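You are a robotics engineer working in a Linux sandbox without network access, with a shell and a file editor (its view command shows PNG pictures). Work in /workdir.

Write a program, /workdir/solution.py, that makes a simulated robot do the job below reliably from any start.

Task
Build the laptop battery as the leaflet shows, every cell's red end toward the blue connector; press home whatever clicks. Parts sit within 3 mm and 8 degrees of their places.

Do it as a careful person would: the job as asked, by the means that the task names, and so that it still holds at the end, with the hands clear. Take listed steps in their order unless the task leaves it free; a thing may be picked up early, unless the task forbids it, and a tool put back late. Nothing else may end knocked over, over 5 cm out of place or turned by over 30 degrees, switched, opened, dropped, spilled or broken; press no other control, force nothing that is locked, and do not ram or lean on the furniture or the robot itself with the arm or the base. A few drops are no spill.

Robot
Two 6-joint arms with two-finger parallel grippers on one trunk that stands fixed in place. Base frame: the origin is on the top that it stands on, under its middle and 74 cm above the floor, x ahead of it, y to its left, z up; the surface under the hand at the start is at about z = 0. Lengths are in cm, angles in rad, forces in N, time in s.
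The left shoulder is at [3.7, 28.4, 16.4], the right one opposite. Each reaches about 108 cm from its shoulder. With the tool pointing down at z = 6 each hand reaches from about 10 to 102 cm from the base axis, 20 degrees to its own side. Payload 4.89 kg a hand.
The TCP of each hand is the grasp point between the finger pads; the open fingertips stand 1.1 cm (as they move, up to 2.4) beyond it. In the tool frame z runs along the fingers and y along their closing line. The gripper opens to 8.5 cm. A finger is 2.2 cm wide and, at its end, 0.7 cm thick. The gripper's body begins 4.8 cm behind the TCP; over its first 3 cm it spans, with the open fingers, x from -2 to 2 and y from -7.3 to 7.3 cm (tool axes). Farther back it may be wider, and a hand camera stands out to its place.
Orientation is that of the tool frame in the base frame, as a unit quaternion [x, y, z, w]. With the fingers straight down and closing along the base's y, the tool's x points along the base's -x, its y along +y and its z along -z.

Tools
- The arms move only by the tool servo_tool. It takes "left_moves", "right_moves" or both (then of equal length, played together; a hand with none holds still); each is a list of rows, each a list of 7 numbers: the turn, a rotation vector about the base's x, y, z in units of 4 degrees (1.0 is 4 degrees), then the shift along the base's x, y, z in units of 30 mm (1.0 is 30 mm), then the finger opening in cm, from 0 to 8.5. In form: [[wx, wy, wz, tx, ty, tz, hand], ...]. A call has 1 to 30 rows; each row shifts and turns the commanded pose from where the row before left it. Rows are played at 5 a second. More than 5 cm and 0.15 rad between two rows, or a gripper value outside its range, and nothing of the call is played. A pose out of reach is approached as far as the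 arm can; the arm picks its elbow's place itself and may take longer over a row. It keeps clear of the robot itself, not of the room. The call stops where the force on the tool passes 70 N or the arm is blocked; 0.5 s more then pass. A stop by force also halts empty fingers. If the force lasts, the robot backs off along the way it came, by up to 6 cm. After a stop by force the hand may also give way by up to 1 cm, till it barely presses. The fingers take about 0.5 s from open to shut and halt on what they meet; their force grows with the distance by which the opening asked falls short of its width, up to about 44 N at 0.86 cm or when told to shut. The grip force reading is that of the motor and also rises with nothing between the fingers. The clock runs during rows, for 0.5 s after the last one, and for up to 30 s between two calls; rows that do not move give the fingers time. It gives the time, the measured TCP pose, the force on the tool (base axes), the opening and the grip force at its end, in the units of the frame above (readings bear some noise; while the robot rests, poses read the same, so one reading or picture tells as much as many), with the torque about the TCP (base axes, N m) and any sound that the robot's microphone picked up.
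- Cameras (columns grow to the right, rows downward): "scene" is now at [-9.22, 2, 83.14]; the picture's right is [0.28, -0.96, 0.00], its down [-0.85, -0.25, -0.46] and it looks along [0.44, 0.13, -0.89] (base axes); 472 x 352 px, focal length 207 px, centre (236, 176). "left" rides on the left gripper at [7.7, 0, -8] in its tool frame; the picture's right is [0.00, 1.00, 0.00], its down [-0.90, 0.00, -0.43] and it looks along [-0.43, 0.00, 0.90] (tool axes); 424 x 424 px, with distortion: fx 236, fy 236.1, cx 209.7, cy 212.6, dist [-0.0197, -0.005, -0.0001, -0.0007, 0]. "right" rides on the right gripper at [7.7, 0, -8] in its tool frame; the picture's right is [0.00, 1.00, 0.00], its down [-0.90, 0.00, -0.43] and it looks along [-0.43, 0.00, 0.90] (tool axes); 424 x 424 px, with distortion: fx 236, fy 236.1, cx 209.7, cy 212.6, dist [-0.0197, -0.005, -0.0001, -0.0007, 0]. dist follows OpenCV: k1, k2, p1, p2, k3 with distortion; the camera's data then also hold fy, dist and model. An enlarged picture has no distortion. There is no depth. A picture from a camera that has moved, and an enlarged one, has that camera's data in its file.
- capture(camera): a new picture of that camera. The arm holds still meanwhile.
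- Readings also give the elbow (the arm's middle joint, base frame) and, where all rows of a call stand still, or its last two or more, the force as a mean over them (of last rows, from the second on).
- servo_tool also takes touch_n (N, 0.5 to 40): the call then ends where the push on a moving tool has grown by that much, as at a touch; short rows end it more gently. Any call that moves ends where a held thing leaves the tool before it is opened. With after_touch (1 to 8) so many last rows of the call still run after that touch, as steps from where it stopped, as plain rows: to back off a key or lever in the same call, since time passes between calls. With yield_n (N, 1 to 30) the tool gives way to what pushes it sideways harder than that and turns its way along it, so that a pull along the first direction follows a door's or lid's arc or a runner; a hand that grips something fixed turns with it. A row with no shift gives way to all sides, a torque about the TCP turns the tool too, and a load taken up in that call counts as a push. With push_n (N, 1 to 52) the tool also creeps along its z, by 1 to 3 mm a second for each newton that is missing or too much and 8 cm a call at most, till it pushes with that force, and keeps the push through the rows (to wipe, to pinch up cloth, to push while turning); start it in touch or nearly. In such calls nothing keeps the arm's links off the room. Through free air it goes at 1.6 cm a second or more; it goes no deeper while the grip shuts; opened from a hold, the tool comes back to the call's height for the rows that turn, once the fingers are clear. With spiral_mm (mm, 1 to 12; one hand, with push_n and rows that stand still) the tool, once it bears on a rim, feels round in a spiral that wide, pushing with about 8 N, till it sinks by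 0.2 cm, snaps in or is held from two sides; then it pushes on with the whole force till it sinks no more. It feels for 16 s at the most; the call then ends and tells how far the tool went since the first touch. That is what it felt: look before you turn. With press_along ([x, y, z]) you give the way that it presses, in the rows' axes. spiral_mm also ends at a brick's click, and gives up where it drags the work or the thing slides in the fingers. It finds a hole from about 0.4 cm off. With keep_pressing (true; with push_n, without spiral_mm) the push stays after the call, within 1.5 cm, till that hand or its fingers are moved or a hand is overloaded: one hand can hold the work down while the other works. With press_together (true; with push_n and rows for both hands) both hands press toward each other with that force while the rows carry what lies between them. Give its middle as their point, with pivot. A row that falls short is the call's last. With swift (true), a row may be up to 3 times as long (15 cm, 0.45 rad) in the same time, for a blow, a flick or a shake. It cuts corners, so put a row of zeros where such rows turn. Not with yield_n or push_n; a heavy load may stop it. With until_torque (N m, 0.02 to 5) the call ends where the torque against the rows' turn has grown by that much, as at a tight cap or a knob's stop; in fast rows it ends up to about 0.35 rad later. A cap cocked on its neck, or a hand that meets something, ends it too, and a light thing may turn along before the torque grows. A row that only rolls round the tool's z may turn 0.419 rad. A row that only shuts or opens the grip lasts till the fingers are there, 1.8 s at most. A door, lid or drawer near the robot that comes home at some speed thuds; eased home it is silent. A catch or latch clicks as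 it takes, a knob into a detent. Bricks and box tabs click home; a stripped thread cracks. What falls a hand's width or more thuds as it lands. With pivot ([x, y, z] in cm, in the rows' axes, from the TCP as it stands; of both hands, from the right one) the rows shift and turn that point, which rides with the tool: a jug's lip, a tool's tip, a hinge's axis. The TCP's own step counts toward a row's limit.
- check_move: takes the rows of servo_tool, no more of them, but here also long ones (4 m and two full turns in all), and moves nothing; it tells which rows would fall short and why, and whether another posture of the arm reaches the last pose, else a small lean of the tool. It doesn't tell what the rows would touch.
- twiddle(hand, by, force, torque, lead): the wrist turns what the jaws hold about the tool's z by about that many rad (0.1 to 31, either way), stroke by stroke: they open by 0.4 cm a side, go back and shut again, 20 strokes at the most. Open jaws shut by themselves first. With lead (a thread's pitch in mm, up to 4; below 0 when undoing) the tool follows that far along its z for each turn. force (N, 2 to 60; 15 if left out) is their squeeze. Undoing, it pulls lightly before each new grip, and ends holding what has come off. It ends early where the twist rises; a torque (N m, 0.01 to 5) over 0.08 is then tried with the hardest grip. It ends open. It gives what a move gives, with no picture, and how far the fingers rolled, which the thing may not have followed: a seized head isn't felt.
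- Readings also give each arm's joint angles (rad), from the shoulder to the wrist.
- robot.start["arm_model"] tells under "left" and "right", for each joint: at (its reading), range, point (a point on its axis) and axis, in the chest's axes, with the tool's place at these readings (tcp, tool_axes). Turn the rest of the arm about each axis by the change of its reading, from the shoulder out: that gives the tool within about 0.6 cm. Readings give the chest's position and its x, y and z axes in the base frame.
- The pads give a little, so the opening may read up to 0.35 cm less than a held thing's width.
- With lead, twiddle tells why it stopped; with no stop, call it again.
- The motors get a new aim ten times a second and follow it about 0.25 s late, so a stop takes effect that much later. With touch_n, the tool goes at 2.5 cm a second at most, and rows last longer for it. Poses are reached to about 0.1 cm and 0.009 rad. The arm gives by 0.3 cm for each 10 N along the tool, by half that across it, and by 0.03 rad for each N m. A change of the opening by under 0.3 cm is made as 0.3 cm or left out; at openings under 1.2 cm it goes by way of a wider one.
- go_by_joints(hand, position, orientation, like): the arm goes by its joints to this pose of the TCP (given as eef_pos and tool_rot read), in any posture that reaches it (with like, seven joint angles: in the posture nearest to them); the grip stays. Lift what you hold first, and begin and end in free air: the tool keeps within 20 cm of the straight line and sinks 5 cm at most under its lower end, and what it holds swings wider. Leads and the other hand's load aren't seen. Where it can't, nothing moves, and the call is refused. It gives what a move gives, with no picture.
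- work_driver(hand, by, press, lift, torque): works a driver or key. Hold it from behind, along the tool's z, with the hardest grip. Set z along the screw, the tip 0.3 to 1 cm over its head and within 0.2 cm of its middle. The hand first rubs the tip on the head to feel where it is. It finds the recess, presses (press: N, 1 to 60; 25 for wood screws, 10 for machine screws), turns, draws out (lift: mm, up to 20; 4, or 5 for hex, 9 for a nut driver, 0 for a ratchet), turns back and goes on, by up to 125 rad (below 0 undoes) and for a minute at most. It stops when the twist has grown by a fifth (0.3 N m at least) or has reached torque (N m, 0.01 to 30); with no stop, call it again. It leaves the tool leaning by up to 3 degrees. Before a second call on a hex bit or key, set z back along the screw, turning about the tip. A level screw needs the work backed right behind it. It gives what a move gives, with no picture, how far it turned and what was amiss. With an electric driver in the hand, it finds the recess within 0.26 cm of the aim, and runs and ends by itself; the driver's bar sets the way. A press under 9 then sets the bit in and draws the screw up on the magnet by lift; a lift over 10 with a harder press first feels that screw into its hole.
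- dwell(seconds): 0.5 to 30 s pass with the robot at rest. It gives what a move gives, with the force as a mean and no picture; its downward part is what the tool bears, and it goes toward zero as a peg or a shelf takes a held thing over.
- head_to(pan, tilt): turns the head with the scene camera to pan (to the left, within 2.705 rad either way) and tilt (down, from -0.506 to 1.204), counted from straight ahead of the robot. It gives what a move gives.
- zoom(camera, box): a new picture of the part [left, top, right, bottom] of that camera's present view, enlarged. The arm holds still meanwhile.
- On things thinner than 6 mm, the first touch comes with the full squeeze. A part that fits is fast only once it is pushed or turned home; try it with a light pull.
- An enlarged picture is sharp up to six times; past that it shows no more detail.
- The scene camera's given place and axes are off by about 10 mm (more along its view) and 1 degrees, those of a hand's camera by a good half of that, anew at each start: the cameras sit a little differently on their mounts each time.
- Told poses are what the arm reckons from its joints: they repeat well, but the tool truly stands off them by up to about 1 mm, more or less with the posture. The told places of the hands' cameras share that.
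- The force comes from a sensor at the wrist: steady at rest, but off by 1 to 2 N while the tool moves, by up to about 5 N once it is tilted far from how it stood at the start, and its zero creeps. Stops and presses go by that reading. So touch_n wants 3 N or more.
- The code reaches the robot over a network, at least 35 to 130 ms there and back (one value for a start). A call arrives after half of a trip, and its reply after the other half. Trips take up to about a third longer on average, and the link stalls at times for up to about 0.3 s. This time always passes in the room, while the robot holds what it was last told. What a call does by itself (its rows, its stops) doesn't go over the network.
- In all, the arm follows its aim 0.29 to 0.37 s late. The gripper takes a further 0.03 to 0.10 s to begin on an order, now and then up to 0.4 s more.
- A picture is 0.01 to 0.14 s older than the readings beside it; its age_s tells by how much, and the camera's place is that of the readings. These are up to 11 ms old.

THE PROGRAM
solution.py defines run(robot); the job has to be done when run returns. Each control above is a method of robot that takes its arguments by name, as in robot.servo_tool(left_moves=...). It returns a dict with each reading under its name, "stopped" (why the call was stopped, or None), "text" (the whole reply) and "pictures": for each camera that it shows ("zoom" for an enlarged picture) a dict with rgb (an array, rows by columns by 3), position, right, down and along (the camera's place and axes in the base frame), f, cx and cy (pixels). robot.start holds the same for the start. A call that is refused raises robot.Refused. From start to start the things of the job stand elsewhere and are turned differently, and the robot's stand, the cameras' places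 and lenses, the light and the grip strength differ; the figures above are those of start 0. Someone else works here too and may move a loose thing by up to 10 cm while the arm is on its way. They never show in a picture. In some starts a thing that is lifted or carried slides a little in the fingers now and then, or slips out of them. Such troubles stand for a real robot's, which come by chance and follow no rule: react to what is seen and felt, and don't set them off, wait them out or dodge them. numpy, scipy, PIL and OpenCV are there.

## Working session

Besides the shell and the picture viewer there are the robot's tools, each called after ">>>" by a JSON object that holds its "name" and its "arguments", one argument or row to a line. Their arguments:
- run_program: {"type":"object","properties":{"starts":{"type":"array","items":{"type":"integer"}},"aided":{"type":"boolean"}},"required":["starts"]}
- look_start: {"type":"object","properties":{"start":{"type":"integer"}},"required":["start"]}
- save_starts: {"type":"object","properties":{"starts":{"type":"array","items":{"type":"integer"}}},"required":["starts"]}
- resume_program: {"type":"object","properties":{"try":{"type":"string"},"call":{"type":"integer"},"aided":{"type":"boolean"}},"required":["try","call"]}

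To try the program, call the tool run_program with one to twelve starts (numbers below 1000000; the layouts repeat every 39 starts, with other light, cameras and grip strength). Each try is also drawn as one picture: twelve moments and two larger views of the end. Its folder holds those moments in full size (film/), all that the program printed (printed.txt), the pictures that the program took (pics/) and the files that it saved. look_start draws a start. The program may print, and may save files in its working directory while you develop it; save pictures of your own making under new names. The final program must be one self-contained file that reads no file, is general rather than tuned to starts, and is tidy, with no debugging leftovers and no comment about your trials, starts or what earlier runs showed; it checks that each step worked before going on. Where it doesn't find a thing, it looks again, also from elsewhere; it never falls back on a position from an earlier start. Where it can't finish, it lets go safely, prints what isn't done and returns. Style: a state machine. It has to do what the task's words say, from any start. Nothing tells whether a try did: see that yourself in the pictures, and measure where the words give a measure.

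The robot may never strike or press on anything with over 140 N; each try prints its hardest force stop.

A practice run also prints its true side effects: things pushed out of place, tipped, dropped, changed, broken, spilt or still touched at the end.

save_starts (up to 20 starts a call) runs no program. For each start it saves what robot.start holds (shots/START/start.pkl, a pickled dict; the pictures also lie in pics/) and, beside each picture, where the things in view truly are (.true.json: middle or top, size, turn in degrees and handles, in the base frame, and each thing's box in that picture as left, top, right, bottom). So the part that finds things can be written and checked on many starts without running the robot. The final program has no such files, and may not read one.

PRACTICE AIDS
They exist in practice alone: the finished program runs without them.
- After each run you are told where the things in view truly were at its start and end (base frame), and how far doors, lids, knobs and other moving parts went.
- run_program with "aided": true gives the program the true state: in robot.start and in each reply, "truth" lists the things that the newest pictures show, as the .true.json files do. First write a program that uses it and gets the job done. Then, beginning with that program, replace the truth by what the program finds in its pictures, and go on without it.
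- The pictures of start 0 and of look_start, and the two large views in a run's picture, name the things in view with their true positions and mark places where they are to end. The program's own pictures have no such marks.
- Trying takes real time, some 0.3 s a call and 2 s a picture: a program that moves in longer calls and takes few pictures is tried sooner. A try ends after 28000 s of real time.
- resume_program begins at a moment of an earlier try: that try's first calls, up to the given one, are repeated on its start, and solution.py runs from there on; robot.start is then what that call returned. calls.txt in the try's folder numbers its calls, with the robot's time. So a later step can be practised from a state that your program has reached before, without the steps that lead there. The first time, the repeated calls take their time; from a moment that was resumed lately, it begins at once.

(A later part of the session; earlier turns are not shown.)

```bash
cd /workdir && cat src/d_shell.py | sed -n 1,90p; cat dev/across.py; ls runs | tail -30
```

```text
# ---------------------------------------------------------------- the lower shell
# Its frame: the origin is under its middle, on the board; x runs toward the connector, y toward the
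# protection board's channel, z up.

SHELL_SIZE = vec(24.18, 5.6, 1.0)
FLOOR = WALL = 0.2
MIDDLE_RIB = -0.25
ROWS = (0.85, -1.35)
SLOTS = (-11.175, -4.315, 2.545, 9.405)
BAYS = (-7.745, -0.885, 5.975)
PEGS = (-5.775, 1.085, 7.945)
CROSSES = np.array([(bay + 2.64, row, FLOOR) for bay in BAYS for row in ROWS])
ROUND_ENDS = np.array([(end * u, row, 0.5) for end in (-1, 1) for u in (9.5, 10.5, 11.5, 13.3, 14.1, 15) for row in ROWS])
BOARD_SIZE, BOARD_MIDDLE = vec(68, 27, 1.0), vec(0, 0.5, -0.5)


def find_crosses(view, z, guess=None):
    """The shell's rough pose from the red plus signs on its floor and its dark ends, and the pixel of each whole sign."""
    marks = np.array([middle for middle, area, _ in view.blobs(view.tint("red") > 0.3, z) if 0.06 < area < 0.7])
    lightness = np.minimum(view.value / np.percentile(view.value, 85), 1) - 0.5
    best, spots, most = None, None, 3.5
    for a, b, cross in product(marks, marks, CROSSES[:4]):
        scale = np.linalg.norm(b - a) / (BAYS[1] - BAYS[0])
        if abs(scale - 1) > 0.2:
            continue
        rotation = turn(UP, bearing(b - a))
        pattern = a + scale * (CROSSES - cross) @ rotation.T
        pose = Pose(pattern.mean(axis=0) - rotation @ CROSSES.mean(axis=0), rotation)
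        hits = np.sum(np.linalg.norm(pattern[:, None] - marks, axis=2).min(axis=1) < 0.4)
        ends = view.project(a + scale * (ROUND_ENDS - cross) @ rotation.T)
        beyond = np.sign(np.abs(ROUND_ENDS[:, 0]) - SHELL_SIZE[0] / 2)
        merit = hits + np.mean(view.sample(lightness, ends) * view.inside(ends) * beyond)
        likely = hits > 4 if guess is None else pose.cm_from(guess) < 3.3 and pose.degrees_from(guess) < 15
        if likely and merit > most:
            best, spots, most = pose, pattern, merit
    if best is None:
        return None, {}
    redness = np.maximum(view.rgb[..., 0] - view.rgb[..., 1] - 0.04, 0)
    rows, columns = np.indices(redness.shape)
    found = {}
    for index, cross in enumerate(spots):
        mark = marks[np.argmin(np.linalg.norm(marks - cross, axis=1))]
        pixel, radius = view.project(mark), 0.6 * view.scale(mark)
        if np.linalg.norm(mark - cross) < 0.4 and view.inside(pixel, radius):
            weights = redness * (np.hypot(columns - pixel[0], rows - pixel[1]) < radius)
            weights = np.minimum(weights, 0.6 * weights.max())
            pixel = vec((weights * columns).sum(), (weights * rows).sum()) / weights.sum()
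            arms = view.at_height(pixel, mark[2]) + 0.26 * np.array([best.R[:, 0], -best.R[:, 0], best.R[:, 1], -best.R[:, 1]])
            if view.sample(weights, view.project(arms)).min() > 0.6 * weights.max():
                found[index] = pixel
    return best, found


def solve_mount(arm, sightings, shell):
    """Finds how the camera really sits on the hand, and the shell's pose, from the crosses in several views."""
    def unpack(q):
        return (Pose(q[:3], Rotation.from_rotvec(q[3:6]).as_matrix()),
                Pose(shell.p + q[6:9], turn(UP, q[9]) @ shell.R))

    def misses(q):
        arm.mount, pose = unpack(q)
        seen = [(view.project(pose(CROSSES[i])) - pixel) / view.scale(pose(CROSSES[i]))
                for view, crosses in sightings for i, pixel in crosses.items()]
        return np.concatenate([np.ravel(seen), 0.02 * q[:3], 1.2 * q[3:6]])

    result = least_squares(misses, np.zeros(10), loss="soft_l1", f_scale=0.03, x_scale="jac")
    error = np.sqrt(np.mean(misses(result.x)[:-6] ** 2))
    return unpack(result.x)[1], error


def find_board(views, board):
    """The job board's pose from the white brackets round the shell, in a view from above each end; None if they don't show."""
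    shifts, middles = np.array([(u, v, 0) for u, v in product(np.arange(-25, 26) / 10, repeat=2)]), []
    for end, view in zip((-1, 1), sorted(views, key=lambda view: board.local(view.camera.p)[0])):
        contrasts = []
        for side, (tip, outward) in product((-1, 1), (((10.9, 3.35, 0.5), Y), ((12.65, 1.6, 0.5), X))):
            bar = np.linspace(tip, (12.65, 3.35, 0.5), 8)
            inner, outer = (view.project(board((bar + out * outward) * (end, side, 1) + shifts[:, None])) for out in (0, 0.45))
            contrasts.append(np.mean(np.log((view.sample(view.grey, inner) + 0.02) / (view.sample(view.grey, outer) + 0.02)), axis=1))
        merits = np.min(contrasts, axis=0)
        if merits.max() < 0.12:
            return None
        middles.append(12 * end * X + shifts[merits > 0.85 * merits.max()].mean(axis=0))
    return board @ flat_pose(np.mean(middles, axis=0), bearing(middles[1] - middles[0]))


RIM_SHIFTS = np.arange(-70, 71) / 100

import pickle,glob,sys,re,numpy as np
np.set_printoptions(precision=2,suppress=True,linewidth=200)
for r in sorted(sum((glob.glob('/workdir/runs/%s*/log.pkl'%a) for a in sys.argv[1:]),[])):
    D=pickle.load(open(r,'rb')); P=[];B=[]
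    for f in D['fits']:
        if f['state']=='check' and f['kind'] in('contact plate','protection board'):
            d=f['start'][1].T@(f['pose'][0]-f['start'][0]); s=np.sign(f['start'][1][0,1])
            (P if 'plate' in f['kind'] else B).append(s*d[:2])
    L=open(r.replace('log.pkl','trace.txt')).read(); i=L.find('upper shell [')
    tries=[float(m.split()[2]) for m in re.findall(r'feel \(8.*in shell \[(.*?)\]',L[i:])]
    print(r.split('/')[-2],'u',np.array(P)[:,0],'v',np.array(P)[:,1],'B',np.array(B)[:,1] if B else '',re.findall(r'overhang v\d+ (\S+)',L),tries)
065_start300
066_start28
066_start29
066_start30
066_start31
066_start312
066_start32
066_start33
066_start34
066_start35
066_start36
066_start37
066_start38
067_start30
067_start32
068_start30
068_start32
069_start30
070_start108
070_start67
070_start68
070_start69
070_start70
070_start71
070_start72
070_start73
070_start74
070_start75
070_start76
070_start77
```

```bash
cd /workdir && grep -n "upper shell" runs/070_start77/trace.txt | head; awk '/upper shell \[/{f=1} f' runs/070_start77/trace.txt | cut -c1-230 | head -120
```

```text
438:[examine] t=1186 call=967 upper shell [0.02 0.  ]
451:   TILT 0 0 -> 2 off -0.08 y -90.0 insert upper shell call 990 tool [0.03 0.03 4.1 ] F [-0.3 -0.5  1.5] 
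452:   TILT 0 2 -> 0 off -0.08 y -90.0 insert upper shell call 991 tool [ 0.   -0.11  5.51] F [ 0.2  0.1 -0.5] 
453:   TILT B 1 -> 5 off 0.05 y -90.0 insert upper shell call 994 tool [0.04 0.03 4.7 ] F [-0.7  1.4  1. ] 
455:   TILT B 5 -> 1 off 0.05 y -90.0 insert upper shell call 995 tool [ 0.03 -0.08  4.77] F [0.4 0.6 0.2] 
456:   TILT 3 0 -> 3 off 0.04 y -90.0 insert upper shell call 1003 tool [0.04 0.11 4.55] F [0.  0.4 2.2] 
458:   TILT 3 3 -> 0 off 0.04 y -90.0 insert upper shell call 1005 tool [-0.1  -0.07  5.57] F [ 0.2  0.4 -1.3] 
460:   TILT 2 0 -> 3 off 0.00 y -90.0 insert upper shell call 1011 tool [-0.06  0.06  4.6 ] F [0.3 0.  0.7] 
461:   TILT 2 3 -> 0 off 0.00 y -90.0 insert upper shell call 1012 tool [ 0.17 -0.06  5.5 ] F [-0.4  0.4 -0.8] 
465:   TILT 0 0 -> 8 off -0.08 y -90.0 insert upper shell call 1024 tool [ 0.08 -0.03  3.7 ] F [0.2 0.7 1.2] 
[examine] t=1186 call=967 upper shell [0.02 0.  ]
   recognise per shell v[177, 178] #643 sup 0.81 [39.46  5.45  1.89] y-90.0 t0.0 R2[0. 0. 1.] 
   take_in v177 {'clamp': -1}
   plan right fit cost 0.0 open 7.00 roll 48 z[ 0. -0. -1.] 1.2s
[pick] t=1190 call=974 
   #644 per shell v[179] sup 0.78 [39.47  5.46  1.89] y-90.0 t0.0 d[ 0.01  0.01 -0.  ] w[-0. -0. -0.] 
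   take w 5.60 (5.60) F [-0.1 -0.3  0.2]
[insert] t=1203 call=981 
   #670 per shell v[180] sup 0.87 [29.82  5.53  5.99] y-90.2 t0.1 d[-0.01  0.02  0.04] w[ 0.  -0.   0.3] T[29.9, 5.6, 5.9] y-90 t0
   #671 per shell v[180] sup 0.90 [29.82  5.54  5.95] y-90.2 t0.3 d[-0.03  0.02  0.08] w[ 0.  -0.2  0.4] T[29.9, 5.6, 5.9] y-90 t0
   HOLD per shell truth-expected (tool axes) [-0.06 -0.05  0.11] tilt 0; taken [ 0.02  0.02 -0.02]
   feel (5,) free left [ 0.08 -0.    0.06] F [-0.2 -0.1 -0.5] w 5.6  in shell [-0.    0.08  2.06] turn [0.08 0.08 0.08]
   feel (8,) touch left [ 0.04 -0.03  0.96] F [-0.2 -0.4  1.7] w 5.6  in shell [0.01 0.03 0.54] turn [0.73 0.41 0.08]
   TILT 0 0 -> 2 off -0.08 y -90.0 insert upper shell call 990 tool [0.03 0.03 4.1 ] F [-0.3 -0.5  1.5] 
   TILT 0 2 -> 0 off -0.08 y -90.0 insert upper shell call 991 tool [ 0.   -0.11  5.51] F [ 0.2  0.1 -0.5] 
   TILT B 1 -> 5 off 0.05 y -90.0 insert upper shell call 994 tool [0.04 0.03 4.7 ] F [-0.7  1.4  1. ] 
   feel (8,) touch left [ 0.08 -0.03  1.56] F [-0.7  1.4  1. ] w 5.6  in shell [0.05 0.04 1.14] turn [-0.57 -0.41  0.24]
   TILT B 5 -> 1 off 0.05 y -90.0 insert upper shell call 995 tool [ 0.03 -0.08  4.77] F [0.4 0.6 0.2] 
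   TILT 3 0 -> 3 off 0.04 y -90.0 insert upper shell call 1003 tool [0.04 0.11 4.55] F [0.  0.4 2.2] 
   feel (8,) touch left [ 0.06 -0.03  1.41] F [0.  0.4 2.2] w 5.6  in shell [0.04 0.09 0.99] turn [-0.32  0.49  0.24]
   TILT 3 3 -> 0 off 0.04 y -90.0 insert upper shell call 1005 tool [-0.1  -0.07  5.57] F [ 0.2  0.4 -1.3] 
   feel (8,) touch left [0.06 0.1  1.45] F [ 0.3 -0.2  1.7] w 5.6  in shell [-0.17  0.06  1.03] turn [ 0.24 -0.08 -0.25]
   TILT 2 0 -> 3 off 0.00 y -90.0 insert upper shell call 1011 tool [-0.06  0.06  4.6 ] F [0.3 0.  0.7] 
   TILT 2 3 -> 0 off 0.00 y -90.0 insert upper shell call 1012 tool [ 0.17 -0.06  5.5 ] F [-0.4  0.4 -0.8] 
   feel (8,) touch left [0.04 0.04 1.45] F [ 0.3 -0.1  2. ] w 5.6  in shell [0.02 0.04 1.03] turn [ 0.32 -0.16  0.24]
   feel (8,) touch left [-0.   -0.03  1.55] F [-0.1  0.4  2.3] w 5.6  in shell [-0.03 -0.05  1.13] turn [-0.32 -0.16 -0.25]
   feel (8,) touch left [-0.02 -0.01  1.28] F [-0.3  0.   0.8] w 5.6  in shell [-0.09  0.02  0.86] turn [ 1.05  0.41 -0.08]
   TILT 0 0 -> 8 off -0.08 y -90.0 insert upper shell call 1024 tool [ 0.08 -0.03  3.7 ] F [0.2 0.7 1.2] 
   feel (8,) touch left [ 0.02 -0.    0.56] F [0.2 0.7 1.2] w 5.6  in shell [ 0.09 -0.03  0.14] turn [-0.73 -0.24  0.32]
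[press] t=1271 call=1028 
   feel (5,) touch left [-0.    0.06  0.77] F [0.4 0.2 1.2] w 0.0 
   !! heard: snap t=1279.8 [29.82  5.55  6.  ]
      pushing F [-2. -3. 26.] pose [29.82  5.55  6.  ] aim [29.76  5.52  4.94]
   push snaps 1 F [ 0.3 -0.2  0. ] dz -0.01
   feel (5,) touch left [-0.01 -0.04  0.63] F [ 0.1 -0.1  0.7] w 0.0 
   feel (5,) touch left [0.03 0.03 0.66] F [-0.1  0.4  1. ] w 0.0 
   feel (5,) touch left [-0.03 -0.02  0.62] F [-0.2 -0.1  1.3] w 0.0 
   heights [-0.07 -0.04 -0.08] snapped True
[check] t=1301 call=1048 
[leave] t=1301 call=1048 
The battery is built.
   under the cover: [0, 1, 2, 3, 4, 5, 6, 7, 8, 9, 10, 11, 12, 13, 16] before (array([-0.01,  0.04, -0.05]), 0.0, 0) after (array([-0.01,  0.04, -0.05]), 0.0, 0)
   FINAL 0 contact plate [-0.12 -0.05  0.  ] 0.0 9
   FINAL 1 contact plate [-0.08 -0.05  0.  ] 0.0 0
   FINAL 2 contact plate [-0.04  0.05  0.  ] 0.0 0
   FINAL 3 contact plate [-0.1   0.05  0.  ] 0.0 0
   FINAL 4 cell [-0.06  0.05  0.  ] 0.0 0
   FINAL 5 cell [-0.02  0.05  0.  ] 0.0 0
   FINAL 6 cell [-0.07  0.05  0.  ] 0.0 0
   FINAL 7 cell [-0.06 -0.05  0.  ] 0.0 0
   FINAL 8 cell [-0.02  0.05  0.  ] 0.0 0
   FINAL 9 cell [-0.07  0.05  0.  ] 0.0 0
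   FINAL 10 thermal fuse [-0.08  0.09  0.  ] 0.0 0
   FINAL 11 connector [-0.08  0.06  0.  ] 0.0 0
   FINAL 12 protection board [-0.01  0.04 -0.05] 0.0 0
   FINAL 13 cell clamp [-0.03  0.05 -0.03] 0.0 0
   FINAL 16 upper shell [-0.02  0.   -0.05] 0.0 0
```

```bash
cd /workdir && grep -n "no way to the place\|no room to put" runs/070_start69/trace.txt runs/070_start69/printed.txt; cat dev/trace.py
```

```text
runs/070_start69/trace.txt:244:insert: no way to the place of the cell
runs/070_start69/trace.txt:250:set_aside: no room to put the cell aside
import traceback, copy, sys, os
STATES='survey calibrate take_stock sound search choose examine miss clear_way nudge shove pick hand_over set_aside insert press check inspect_circuit prop_up inspect_plate straighten recover leave'.split()
LIMIT=[3000]; ASM=[None]; CALLS=[0]; T0=time.time()
KEY={'cell':'green battery','upper shell':'upper battery','lower shell':'lower battery'}
def _near(kind,p):
    T=[t for t in TRUTH[0] if KEY.get(kind.name,kind.name) in t['name']]
    return min(T,key=lambda t:np.linalg.norm(np.array(t['centre'])-p)) if T else None
def _truth(kind,p):
    t=_near(kind,p)
    return 'T%s y%d t%d'%(t['centre'],t.get('yaw'),t.get('tilt')) if t else ''
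FITS=[]; DEPTH=[0]
_fit=fit
def fit(kind,start,views,spread,frame=np.eye(3),reach=0.5):
    pose,s=_fit(kind,start,views,spread,frame,reach)
    FITS.append(dict(state=TAG[0],kind=kind.name,start=(start.p,start.R),views=[v.index for v in views],spread=spread,frame=frame,reach=reach,pose=(pose.p,pose.R),support=s))
    if not DEPTH[0]:
        d=frame.T@(pose.p-start.p); w=np.degrees(frame.T@rotvec(pose.R@start.R.T))
        print('   #%d %s v%s sup %.2f %s y%.1f t%.1f d%s w%s %s'%(len(FITS)-1,kind.name[-9:],[v.index for v in views],s,pose.p,bearing(pose.R[:,0]),angle_between(pose.R[:,2],UP),d,w.round(1),_truth(kind,pose.p)))
    return pose,s
def _quiet(cls,name,show):
    f=cls.__dict__[name]
    def g(self,*a,**k):
        DEPTH[0]+=1
        try: r=f(self,*a,**k)
        finally: DEPTH[0]-=1
        if not DEPTH[0]: show(self,r,a)
        return r
    setattr(cls,name,g)
def _showfit(word):
    return lambda s,r,a:print('   %s %s v%s #%d sup %.2f %s y%.1f t%.1f R2%s %s'%(word,s.name[-9:],[v.index for v in a[1]],len(FITS)-1,r[1],r[0].p,bearing(r[0].R[:,0]),angle_between(r[0].R[:,2],UP),r[0].R[2],_truth(s,r[0].p)))
_quiet(Kind,'recognise',_showfit('recognise'))
_quiet(StandingPlate,'measure',_showfit('standing'))
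_quiet(Bench,'take_in',lambda s,r,a:print('   take_in v%d'%a[0].index,{k.name[-5:]:s.wanted(k) for k in LOOSE_KINDS if s.wanted(k)}))
_feel=Arm.feel
def feel(self,goal,*a,**k):
    r=_feel(self,goal,*a,**k); asm=ASM[0]
    gap=' in shell %s turn %s'%((asm.bench.shell@asm.place.seat).local(self.part_pose.p),np.degrees(rotvec(self.pose.R@goal.R.T))) if TAG[0]=='insert' and self.grip else ''
    if r or TAG[0]!='pick': print('   feel',a,'touch' if r else 'free','left',self.pose.p-goal.p,'F',self.force,'w',self.width,gap)
    return r
Arm.feel=feel
_mv=Arm.move
def mv(self,*stops,**k):
    try: return _mv(self,*stops,**k)
    except Trouble as t:
        if 'fell short' in str(t): print('   SHORT goal',stops[-1].p,stops[-1].R[:,2],'pose',self.pose.p,'deg %.1f'%self.pose.degrees_from(stops[-1]),'elbow %.1f roll %d'%(self.elbow_room(self.pose),self.roll(self.pose)),'F',self.force)
        raise
Arm.move=mv
_push=Arm.push
def push(self,*a):
    z=self.pose.p[2]; n=self.snaps; _push(self,*a); print('   push snaps',self.snaps-n,'F',self.force,'dz %.2f'%(self.pose.p[2]-z))
Arm.push=push
_read=Arm.read
def read(self,reply):
    _read(self,reply); NOW[0]=reply.get('t',0)
    for l in reply['text'].split('\n'):
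        if not l.startswith(('t:','left','right','chest','head','stops so far')) and 'as much as was asked' not in l: print('   !!',l[:200],'t=%.1f'%NOW[0],self.pose.p)
Arm.read=read
_mount=solve_mount
def solve_mount(arm,sightings,shell):
    r=_mount(arm,sightings,shell); print('   mount',arm.name,[len(c) for _,c in sightings],'rms %.3f'%r[1],r[0].p,'y%.2f'%bearing(r[0].R[:,0])); return r
_ms=measure_shell
def measure_shell(views,shell):
    r=_ms(views,shell); T=[t for t in TRUTH[0] if 'lower battery' in t['name']]
    FITS.append(dict(state=TAG[0],kind='lower shell',start=(shell.p,shell.R),views=[v.index for v in views],pose=(r.p,r.R) if r else None))
    print('   shell v%d'%views[0].index,'%s y%.2f d%s'%(r.p,bearing(r.R[:,0]),shell.local(r.p)[:2]) if r else None,T[0]['centre'] if T else ''); return r
_plan=Crew.plan_grip
def plan_grip(self,*a):
    t=time.time(); g=_plan(self,*a)
    print('   plan',self.arm.name,'%s cost %.1f open %.2f roll %d z%s%s'%(g.purpose,g.cost,g.opening,self.arm.roll(g.tool),g.tool.R[:,2],' grounded'*bool(g.grounded)) if g else None,'%.1fs'%(time.time()-t)); return g
Crew.plan_grip=plan_grip
_hold=Crew.check_hold
def check_hold(self,*a):
    arm=self.arm; before=arm.part_pose; r=_hold(self,*a); t=_near(self.part.kind,before.p)
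    if t: print('   HOLD %s truth-expected (tool axes) %s tilt %d; taken %s'%(self.part.kind.name[-9:],(np.array(t['centre'])-before.p)@arm.pose.R,t['tilt'],(arm.part_pose.p-before.p)@arm.pose.R))
    return r
Crew.check_hold=check_hold
_take=Crew.take
def take(self,grip):
    try: _take(self,grip)
    finally: print('   take w %.2f (%.2f)'%(self.arm.width,grip.width),'F',self.arm.force)
Crew.take=take
LAST={}
def verdict(asm):
    sh=[t for t in TRUTH[0] if 'lower battery' in t['name']]
    if not sh and TAG[0]!='end': return
    if not sh: sh=[t for t in TRUTH[0] if 'upper battery' in t['name'] and asm.bench.over_shell(np.array(t['centre']))]
    if not sh: sh=[dict(centre=asm.bench.shell.p,yaw=round(bearing(asm.bench.shell.R[:,0])))]
    S=flat_pose(np.array(sh[0]['centre'])*(1,1,0)+(0,0,1),sh[0]['yaw'])
    for i,pl in enumerate(asm.bench.places):
        t=_near(pl.kind,S(pl.seat.p))
        if t and np.linalg.norm(S.local(t['centre'])-pl.seat.p)<1.5:
            LAST[i]=(S.local(t['centre'])-pl.seat.p,wrap(t['yaw']-sh[0]['yaw'],360 if pl.kind.twins==(0,) else 180),t['tilt'])
_snap2=Arm.snap
def snap2(self,*a,**k):
    v=_snap2(self,*a,**k)
    if ASM[0].bench: verdict(ASM[0])
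    return v
Arm.snap=snap2
def _state(name):
    f=getattr(Assembly,name)
    def g(self):
        TAG[0]=name
        if time.time()-T0>LIMIT[0]: raise KeyboardInterrupt
        if name not in('choose',): print('[%s] t=%.0f call=%d %s'%(name,NOW[0],CALLS[0],('%s %s'%(self.place.kind.name,self.place.seat.p[:2])) if self.place and name in('examine','search') else ''),flush=True)
        if name=='choose': checkpoint(self)
        try: r=f(self)
        except (Trouble,self.left.robot.Refused): raise
        except Exception:
            print('EXC '+traceback.format_exc()[-900:].replace('\n','\n   ')); raise
        if name=='take_stock':
            print('   leaflet',self.bench.leaflet.p,self.bench.leaflet_width,'clutter',[c.pose.p for c in self.bench.clutter],'offset',self.right.offset)
            print('   '+'; '.join('%s %s %d'%(p.kind.name[-5:],p.pose.p.round(1),bearing(p.pose.R[:,0])) for p in self.bench.parts))
        if name=='press': print('   heights',np.array(self.heights),'snapped',self.snapped)
        return after(self,name,r)
    setattr(Assembly,name,g)
for n in STATES: _state(n)
def checkpoint(asm): pass
def after(asm,name,r): return r
START=int(os.getcwd().split('start')[-1]) if 'start' in os.getcwd() else -1
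class Counted:
    def __init__(s,r): s._r=r
    def __getattr__(s,k):
        f=getattr(s._r,k)
        if k in('start','Refused'): return f
        def g(*a,**kw): CALLS[0]+=1; return f(*a,**kw)
        return g
def run(robot):
    out=open('trace.txt','w'); real=sys.stdout
    class Tee:
        def write(s,x): out.write(x); out.flush()
        def flush(s): pass
    sys.stdout=Tee()
    try:
        asm=ASM[0]=Assembly(Counted(robot)); asm.run()
    except BaseException: print(traceback.format_exc())
    try:
        if TRUTH[0] and asm.bench:
            BEFORE=dict(LAST); LAST.clear(); TAG[0]='end'
            for arm in asm.arms: arm.snap(asm.bench.shell.p,30)
            print('   under the cover:',sorted(LAST),'before',BEFORE.get(12),'after',LAST.get(12))
            for i in BEFORE: LAST.setdefault(i,BEFORE[i])
    except BaseException: print(traceback.format_exc())
    bad=[]
    for i,(d,y,t) in sorted(LAST.items()):
        k=asm.bench.places[i].kind; print('   FINAL',i,k.name,d,y,t)
        if np.linalg.norm(d)>0.25 or abs(y)>6 or (t>6 and k is not CELL): bad.append('%d:%s%s y%d t%d'%(i,k.name[-5:],d.round(1),y,t))
    sys.stdout=real; out.close()
    save(fits=FITS)
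    L=open('trace.txt').read().split('\n')
    notes=[l[:70] for l in L if l and not l.startswith(('[','   '))]
    print('real %.0f s | %d seen, off: %s | %d notes:'%(time.time()-T0,len(LAST),bad,len(notes)),' | '.join(notes[-4:]))
_upr=Slab.uprightness
def uprightness(self,end,view):
    r=_upr(self,end,view); print('   upright v%d %.1f scale %d top way'%(view.index,r,view.scale(end.p)),end.R[:,1],'end',end.p); FITS.append(dict(state='upright',kind=self.name,views=[view.index],end=(end.p,end.R),merit=r)); return r
Slab.uprightness=uprightness
_cs=Crew.clear_spots
def clear_spots(self,grip):
    r=_cs(self,grip); print('   spots',len(r),'failures',self.part.failures); return r
Crew.clear_spots=clear_spots
_lr=Crew.low_route
def low_route(self,arm,goal,*a,**k):
    r=_lr(self,arm,goal,*a,**k)
    if r is None: print('   no low route to',goal.p,'clear start %.2f goal %.2f'%tuple(arm.clearance(p,arm.grip.width,self.solids(arm),arm.load) for p in (arm.aim,goal)))
    return r
Crew.low_route=low_route
_ti=Bench.take_in
def take_in(self,view,*a):
    n=list(self.parts); r=_ti(self,view,*a)
    if TAG[0] not in('take_stock',):
        for p in self.parts:
            if p not in n: print('   NEW v%d'%view.index,p.kind.name,p.pose.p,_truth(p.kind,p.pose.p))
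    return r
Bench.take_in=take_in
_trim=Arm.trim
def trim(self,c): print('   trim',self.name,c); _trim(self,c)
Arm.trim=trim
_follow=Bench.follow
def follow(self,b):
    old=self.board; _follow(self,b)
    if b is None: print('   board not seen')
    elif self.board is not old: print('board moved',old.p,b.p,bearing(b.R[:,0]))
Bench.follow=follow
_play=Arm.play
def play(self,poses,**k):
    r=_play(self,poses,**k)
    if TAG[0]=='press' and self.force[2]>25: print('      pushing F',self.force,'pose',self.pose.p,'aim',self.aim.p)
    return r
Arm.play=play
_quiet(Kind,'astray',lambda s,r,a:r and print('   ASTRAY',s.name,a[0].local(r.p),_truth(s,r.p)))
_oh=Circuit.overhang
def overhang(self,view,seat):
    r=_oh(self,view,seat); print('   overhang v%d %.2f'%(view.index,r),_truth(self,seat.p)); return r
Circuit.overhang=overhang

TILT={}; FROZEN=[0]
_read2=Arm.read
def read2(self,reply):
    _read2(self,reply); asm=ASM[0]
    if not asm or not asm.bench: return
    sh=asm.bench.shell
    for t in reply.get('truth',[]):
        if t['name'] in('contact plate','protection board'):
            d=sh.local(t['centre']); k=int(np.argmin(np.abs(np.array(SLOTS)-d[0]))) if 'plate' in t['name'] else 'B'
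            if abs(d[1])<3 and abs(d[0])<12 and abs(d[2]-1.1)<0.25:
                if abs(t['tilt']-TILT.get(k,0))>=2:
                    print('   TILT',k,TILT.get(k,0),'->',t['tilt'],'off %.2f'%(d[0]-SLOTS[k] if k!='B' else d[1]-2.365),'y',t['yaw'],TAG[0],asm.place and asm.place.kind.name,'call',CALLS[0],'tool',sh.local(self.pose.p),'F',self.force,'SNAP'*('heard: snap' in reply['text']))
                    TILT[k]=t['tilt']
Arm.read=read2
_snap3=Arm.snap
def snap3(self,*a,**k):
    v=_snap3(self,*a,**k); asm=ASM[0]
    if TRUTH[0] and not FROZEN[0] and asm.bench and asm.bench.places[3].filled and sum('plate' in t['name'] for t in TRUTH[0])==4:
        T=self.robot.capture(camera=self.name).get('truth',[]); FROZEN[0]=sum('plate' in t['name'] for t in T)==4; print('   capture',FROZEN[0])
    return v
Arm.snap=snap3
```

```bash
cd /workdir && sed -n 215,290p runs/070_start69/trace.txt | cut -c1-220
```

```text
   plan left fit cost 0.0 open 2.90 roll -32 z[-0.  0. -1.] 1.1s
[pick] t=575 call=476 
   #310 cell v[123] sup 0.65 [33.64 30.63  1.91] y-28.1 t0.0 d[-0.02 -0.03  0.  ] w[-0.   0.   0.4] T[33.7, 30.6, 2.1] y-28 t4
   take w 1.79 (1.80) F [-0.3 -0.6  0. ]
[insert] t=586 call=483 
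   #318 cell v[124] sup 0.64 [28.49 13.21  5.43] y-89.8 t1.0 d[-0.07  0.   -0.03] w[-0.   1.2 -0. ] T[28.5, 13.2, 5.6] y-90 t4
   #319 cell v[124] sup 0.71 [28.49 13.29  5.62] y-89.8 t3.7 d[ 0.01  0.01 -0.22] w[-0.   3.9  0. ] T[28.5, 13.2, 5.6] y-90 t4
   HOLD cell truth-expected (tool axes) [-0.11  0.01 -0.17] tilt 4; taken [-0.03 -0.01  0.03]
   feel (5,) free left [-0.01 -0.05  0.01] F [ 0.2 -0.1 -0.7] w 1.79  in shell [ 0.06 -0.01  2.21] turn [-0.24 -0.08  0.09]
   feel (4,) free left [ 0.   -0.05 -0.  ] F [-0.5  0.3 -0.6] w 1.79  in shell [0.06 0.   1.05] turn [-0.24 -0.08  0.09]
   TILT 1 0 -> 8 off 0.09 y -90.0 insert cell call 490 tool [-7.68 -1.35  4.25] F [-0.5  0.2 -0.2] 
[press] t=602 call=492 
   feel (5,) touch left [-0.01 -0.03  0.64] F [-0.8 -0.7  0.2] w 0.0 
   heights [-0.06] snapped False
[check] t=608 call=496 
[examine] t=608 call=496 cell [-0.89 -1.35]
   shell v125 [29.88  5.54  1.01] y-89.99 d[0.04 0.01] [29.9, 5.5, 2.2]
   recognise cell v[127, 128] #339 sup 0.80 [ 8.55 30.94  0.93] y-93.5 t0.0 R2[0. 0. 1.] T[8.6, 30.8, 0.9] y-94 t141
   take_in v127 {'plate': -1, ' fuse': -1, 'clamp': -2}
   plan right fit cost 2.5 open 2.90 roll 13 z[-0.24  0.19 -0.95] 3.4s
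[pick] t=637 call=516 
   #341 cell v[129] sup 0.84 [ 8.53 30.94  0.93] y-93.3 t0.0 d[-0.02 -0.   -0.  ] w[-0.   0.   0.3] T[8.6, 30.8, 0.9] y-94 t141
   take w 1.79 (1.80) F [-0.3 -0.2  0.9]
[insert] t=652 call=525 
   #349 cell v[130] sup 0.07 [28.52  6.41  5.37] y-90.3 t0.2 d[ 0.    0.01 -0.  ] w[0.  0.1 0. ] T[28.6, 6.0, 4.6] y-92 t138
   #350 cell v[130] sup 0.42 [28.53  6.28  6.25] y-90.2 t7.4 d[-0.03 -0.   -0.89] w[-0.   7.4  0. ] T[28.6, 6.0, 4.6] y-92 t138
   HOLD cell truth-expected (tool axes) [ 0.55 -0.08  0.7 ] tilt 138; taken [-0.01 -0.01 -0.88]
   feel (5,) touch left [-0.02 -0.01  1.06] F [-0.7 -0.6 -0.7] w 1.79  in shell [ 0.07 -0.02  3.22] turn [-2.93  0.01 -0.09]
   shell v131 [29.87  5.57  1.01] y-89.99 d[-0.03 -0.01] [29.9, 5.5, 2.2]
insert: no way to the place of the cell
[recover] t=668 call=538 
[set_aside] t=675 call=541 
   spots 0 failures 0
   feel (4,) touch left [0.01 0.01 6.17] F [-0.2 -0.1 -0.1] w 1.79 
   TILT 3 0 -> 7 off -0.04 y -91.0 set_aside cell call 544 tool [10.02  6.3   7.77] F [-0.2 -0.1  0. ] 
set_aside: no room to put the cell aside
[recover] t=684 call=546 
[examine] t=684 call=546 cell [-0.89 -1.35]
   TILT 1 8 -> 0 off -0.02 y -90.0 examine cell call 553 tool [ 9.88  6.3  11.62] F [-0.8  0.6 -1. ] 
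   shell v133 [29.87  5.58  1.01] y-89.99 d[-0.01  0.  ] [29.9, 5.5, 2.2]
   recognise cell v[135, 136] #371 sup 0.89 [42.46 37.88  1.88] y108.6 t0.0 R2[-0.  0.  1.] T[42.5, 37.8, 1.9] y109 t0
   take_in v135 {'plate': -1, ' fuse': -1, 'clamp': -2}
   plan left fit cost 0.0 open 2.90 roll 93 z[-0. -0. -1.] 0.7s
[pick] t=700 call=563 
   #373 cell v[137] sup 0.72 [42.46 37.88  1.88] y108.6 t0.0 d[ 0.01 -0.   -0.  ] w[-0. -0. -0.] T[42.5, 37.8, 1.9] y109 t0
   take w 1.79 (1.80) F [-0.4  0.7  0.7]
[insert] t=715 call=572 
   #381 cell v[138] sup 0.63 [28.59  6.45  5.36] y-89.7 t0.6 d[-0.01 -0.01 -0.  ] w[ 0.   0.6 -0.1] T[28.6, 6.4, 5.3] y-90 t0
   #382 cell v[138] sup 0.64 [28.6   6.47  5.4 ] y-89.7 t1.3 d[ 0.01 -0.   -0.04] w[-0.   1.3 -0.1] T[28.6, 6.4, 5.3] y-90 t0
   HOLD cell truth-expected (tool axes) [-0.11  0.02  0.09] tilt 0; taken [-0.05  0.03  0.03]
   feel (5,) free left [ 0.    0.02 -0.  ] F [ 0.   0.8 -0.7] w 1.79  in shell [-0.02  0.01  2.2 ] turn [ 0.   -0.16  0.15]
   feel (4,) free left [ 0.02  0.02 -0.  ] F [-0.1 -0.1 -1.2] w 1.79  in shell [-0.02  0.03  1.1 ] turn [ 0.   -0.16  0.15]
[press] t=736 call=582 
   feel (5,) touch left [0.   0.01 0.65] F [-0.2  0.7  0.4] w 0.0 
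   heights [-0.05] snapped False
[check] t=742 call=586 
[examine] t=742 call=586 cell [ 5.97 -1.35]
   shell v139 [29.89  5.56  1.01] y-89.99 d[0.02 0.02] [29.9, 5.5, 2.2]
   recognise cell v[141, 142] #402 sup 0.84 [34.2  -5.02  3.22] y-177.5 t8.9 R2[-0.15 -0.    0.99] T[34.2, -5.1, 3.2] y-178 t135
   take_in v141 {'plate': -1, ' fuse': -1, 'clamp': -2}
   #404 per shell v[141, 142] sup 0.77 [39.49  5.61  1.8 ] y-89.9 t0.2 d[-0.08  0.05 -0.04] w[ 0.4 -1.2  0. ] T[39.5, 5.5, 1.8] y-90 t0
   plan left fit cost 0.0 open 2.90 roll -129 z[ 0.15  0.01 -0.99] 1.2s
[pick] t=752 call=599 
   #405 cell v[143] sup 0.77 [34.2  -5.05  3.22] y-177.8 t8.9 d[-0.   -0.03  0.  ] w[ 0.  -0.  -0.3] T[34.2, -5.1, 3.2] y-178 t135
   take w 1.79 (1.80) F [ 0.3  0.6 -0.1]
[insert] t=770 call=608 
   #413 cell v[144] sup 0.62 [28.59 -0.36  5.44] y-89.8 t1.1 d[0.01 0.01 0.01] w[-0.   1.3 -0.1] T[28.6, -0.4, 5.4] y-90 t136
   #414 cell v[144] sup 0.63 [28.59 -0.35  5.45] y-89.9 t1.4 d[0.01 0.01 0.  ] w[ 0.   1.6 -0.1] T[28.6, -0.4, 5.4] y-90 t136
   HOLD cell truth-expected (tool axes) [0.   0.03 0.  ] tilt 136; taken [ 0.04  0.02 -0.04]
   feel (5,) free left [0.03 0.09 0.05] F [ 0.4  0.8 -0.8] w 1.79  in shell [-0.08  0.03  2.25] turn [-0.24 -0.08  0.07]
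   TILT 3 7 -> 0 off 0.05 y -91.0 insert cell call 618 tool [ 6.08 -1.31  4.3 ] F [-0.1  0.5 -0.4] 
   feel (4,) free left [ 0.04 -0.03  0.03] F [-0.1  0.5 -0.4] w 1.79  in shell [0.04 0.04 1.13] turn [-0.24 -0.08  0.07]
[press] t=790 call=621 
   feel (5,) touch left [-0.    0.04  0.7 ] F [0.5 0.5 0.2] w 0.0 
   heights [-0.] snapped False
[check] t=796 call=625 
```

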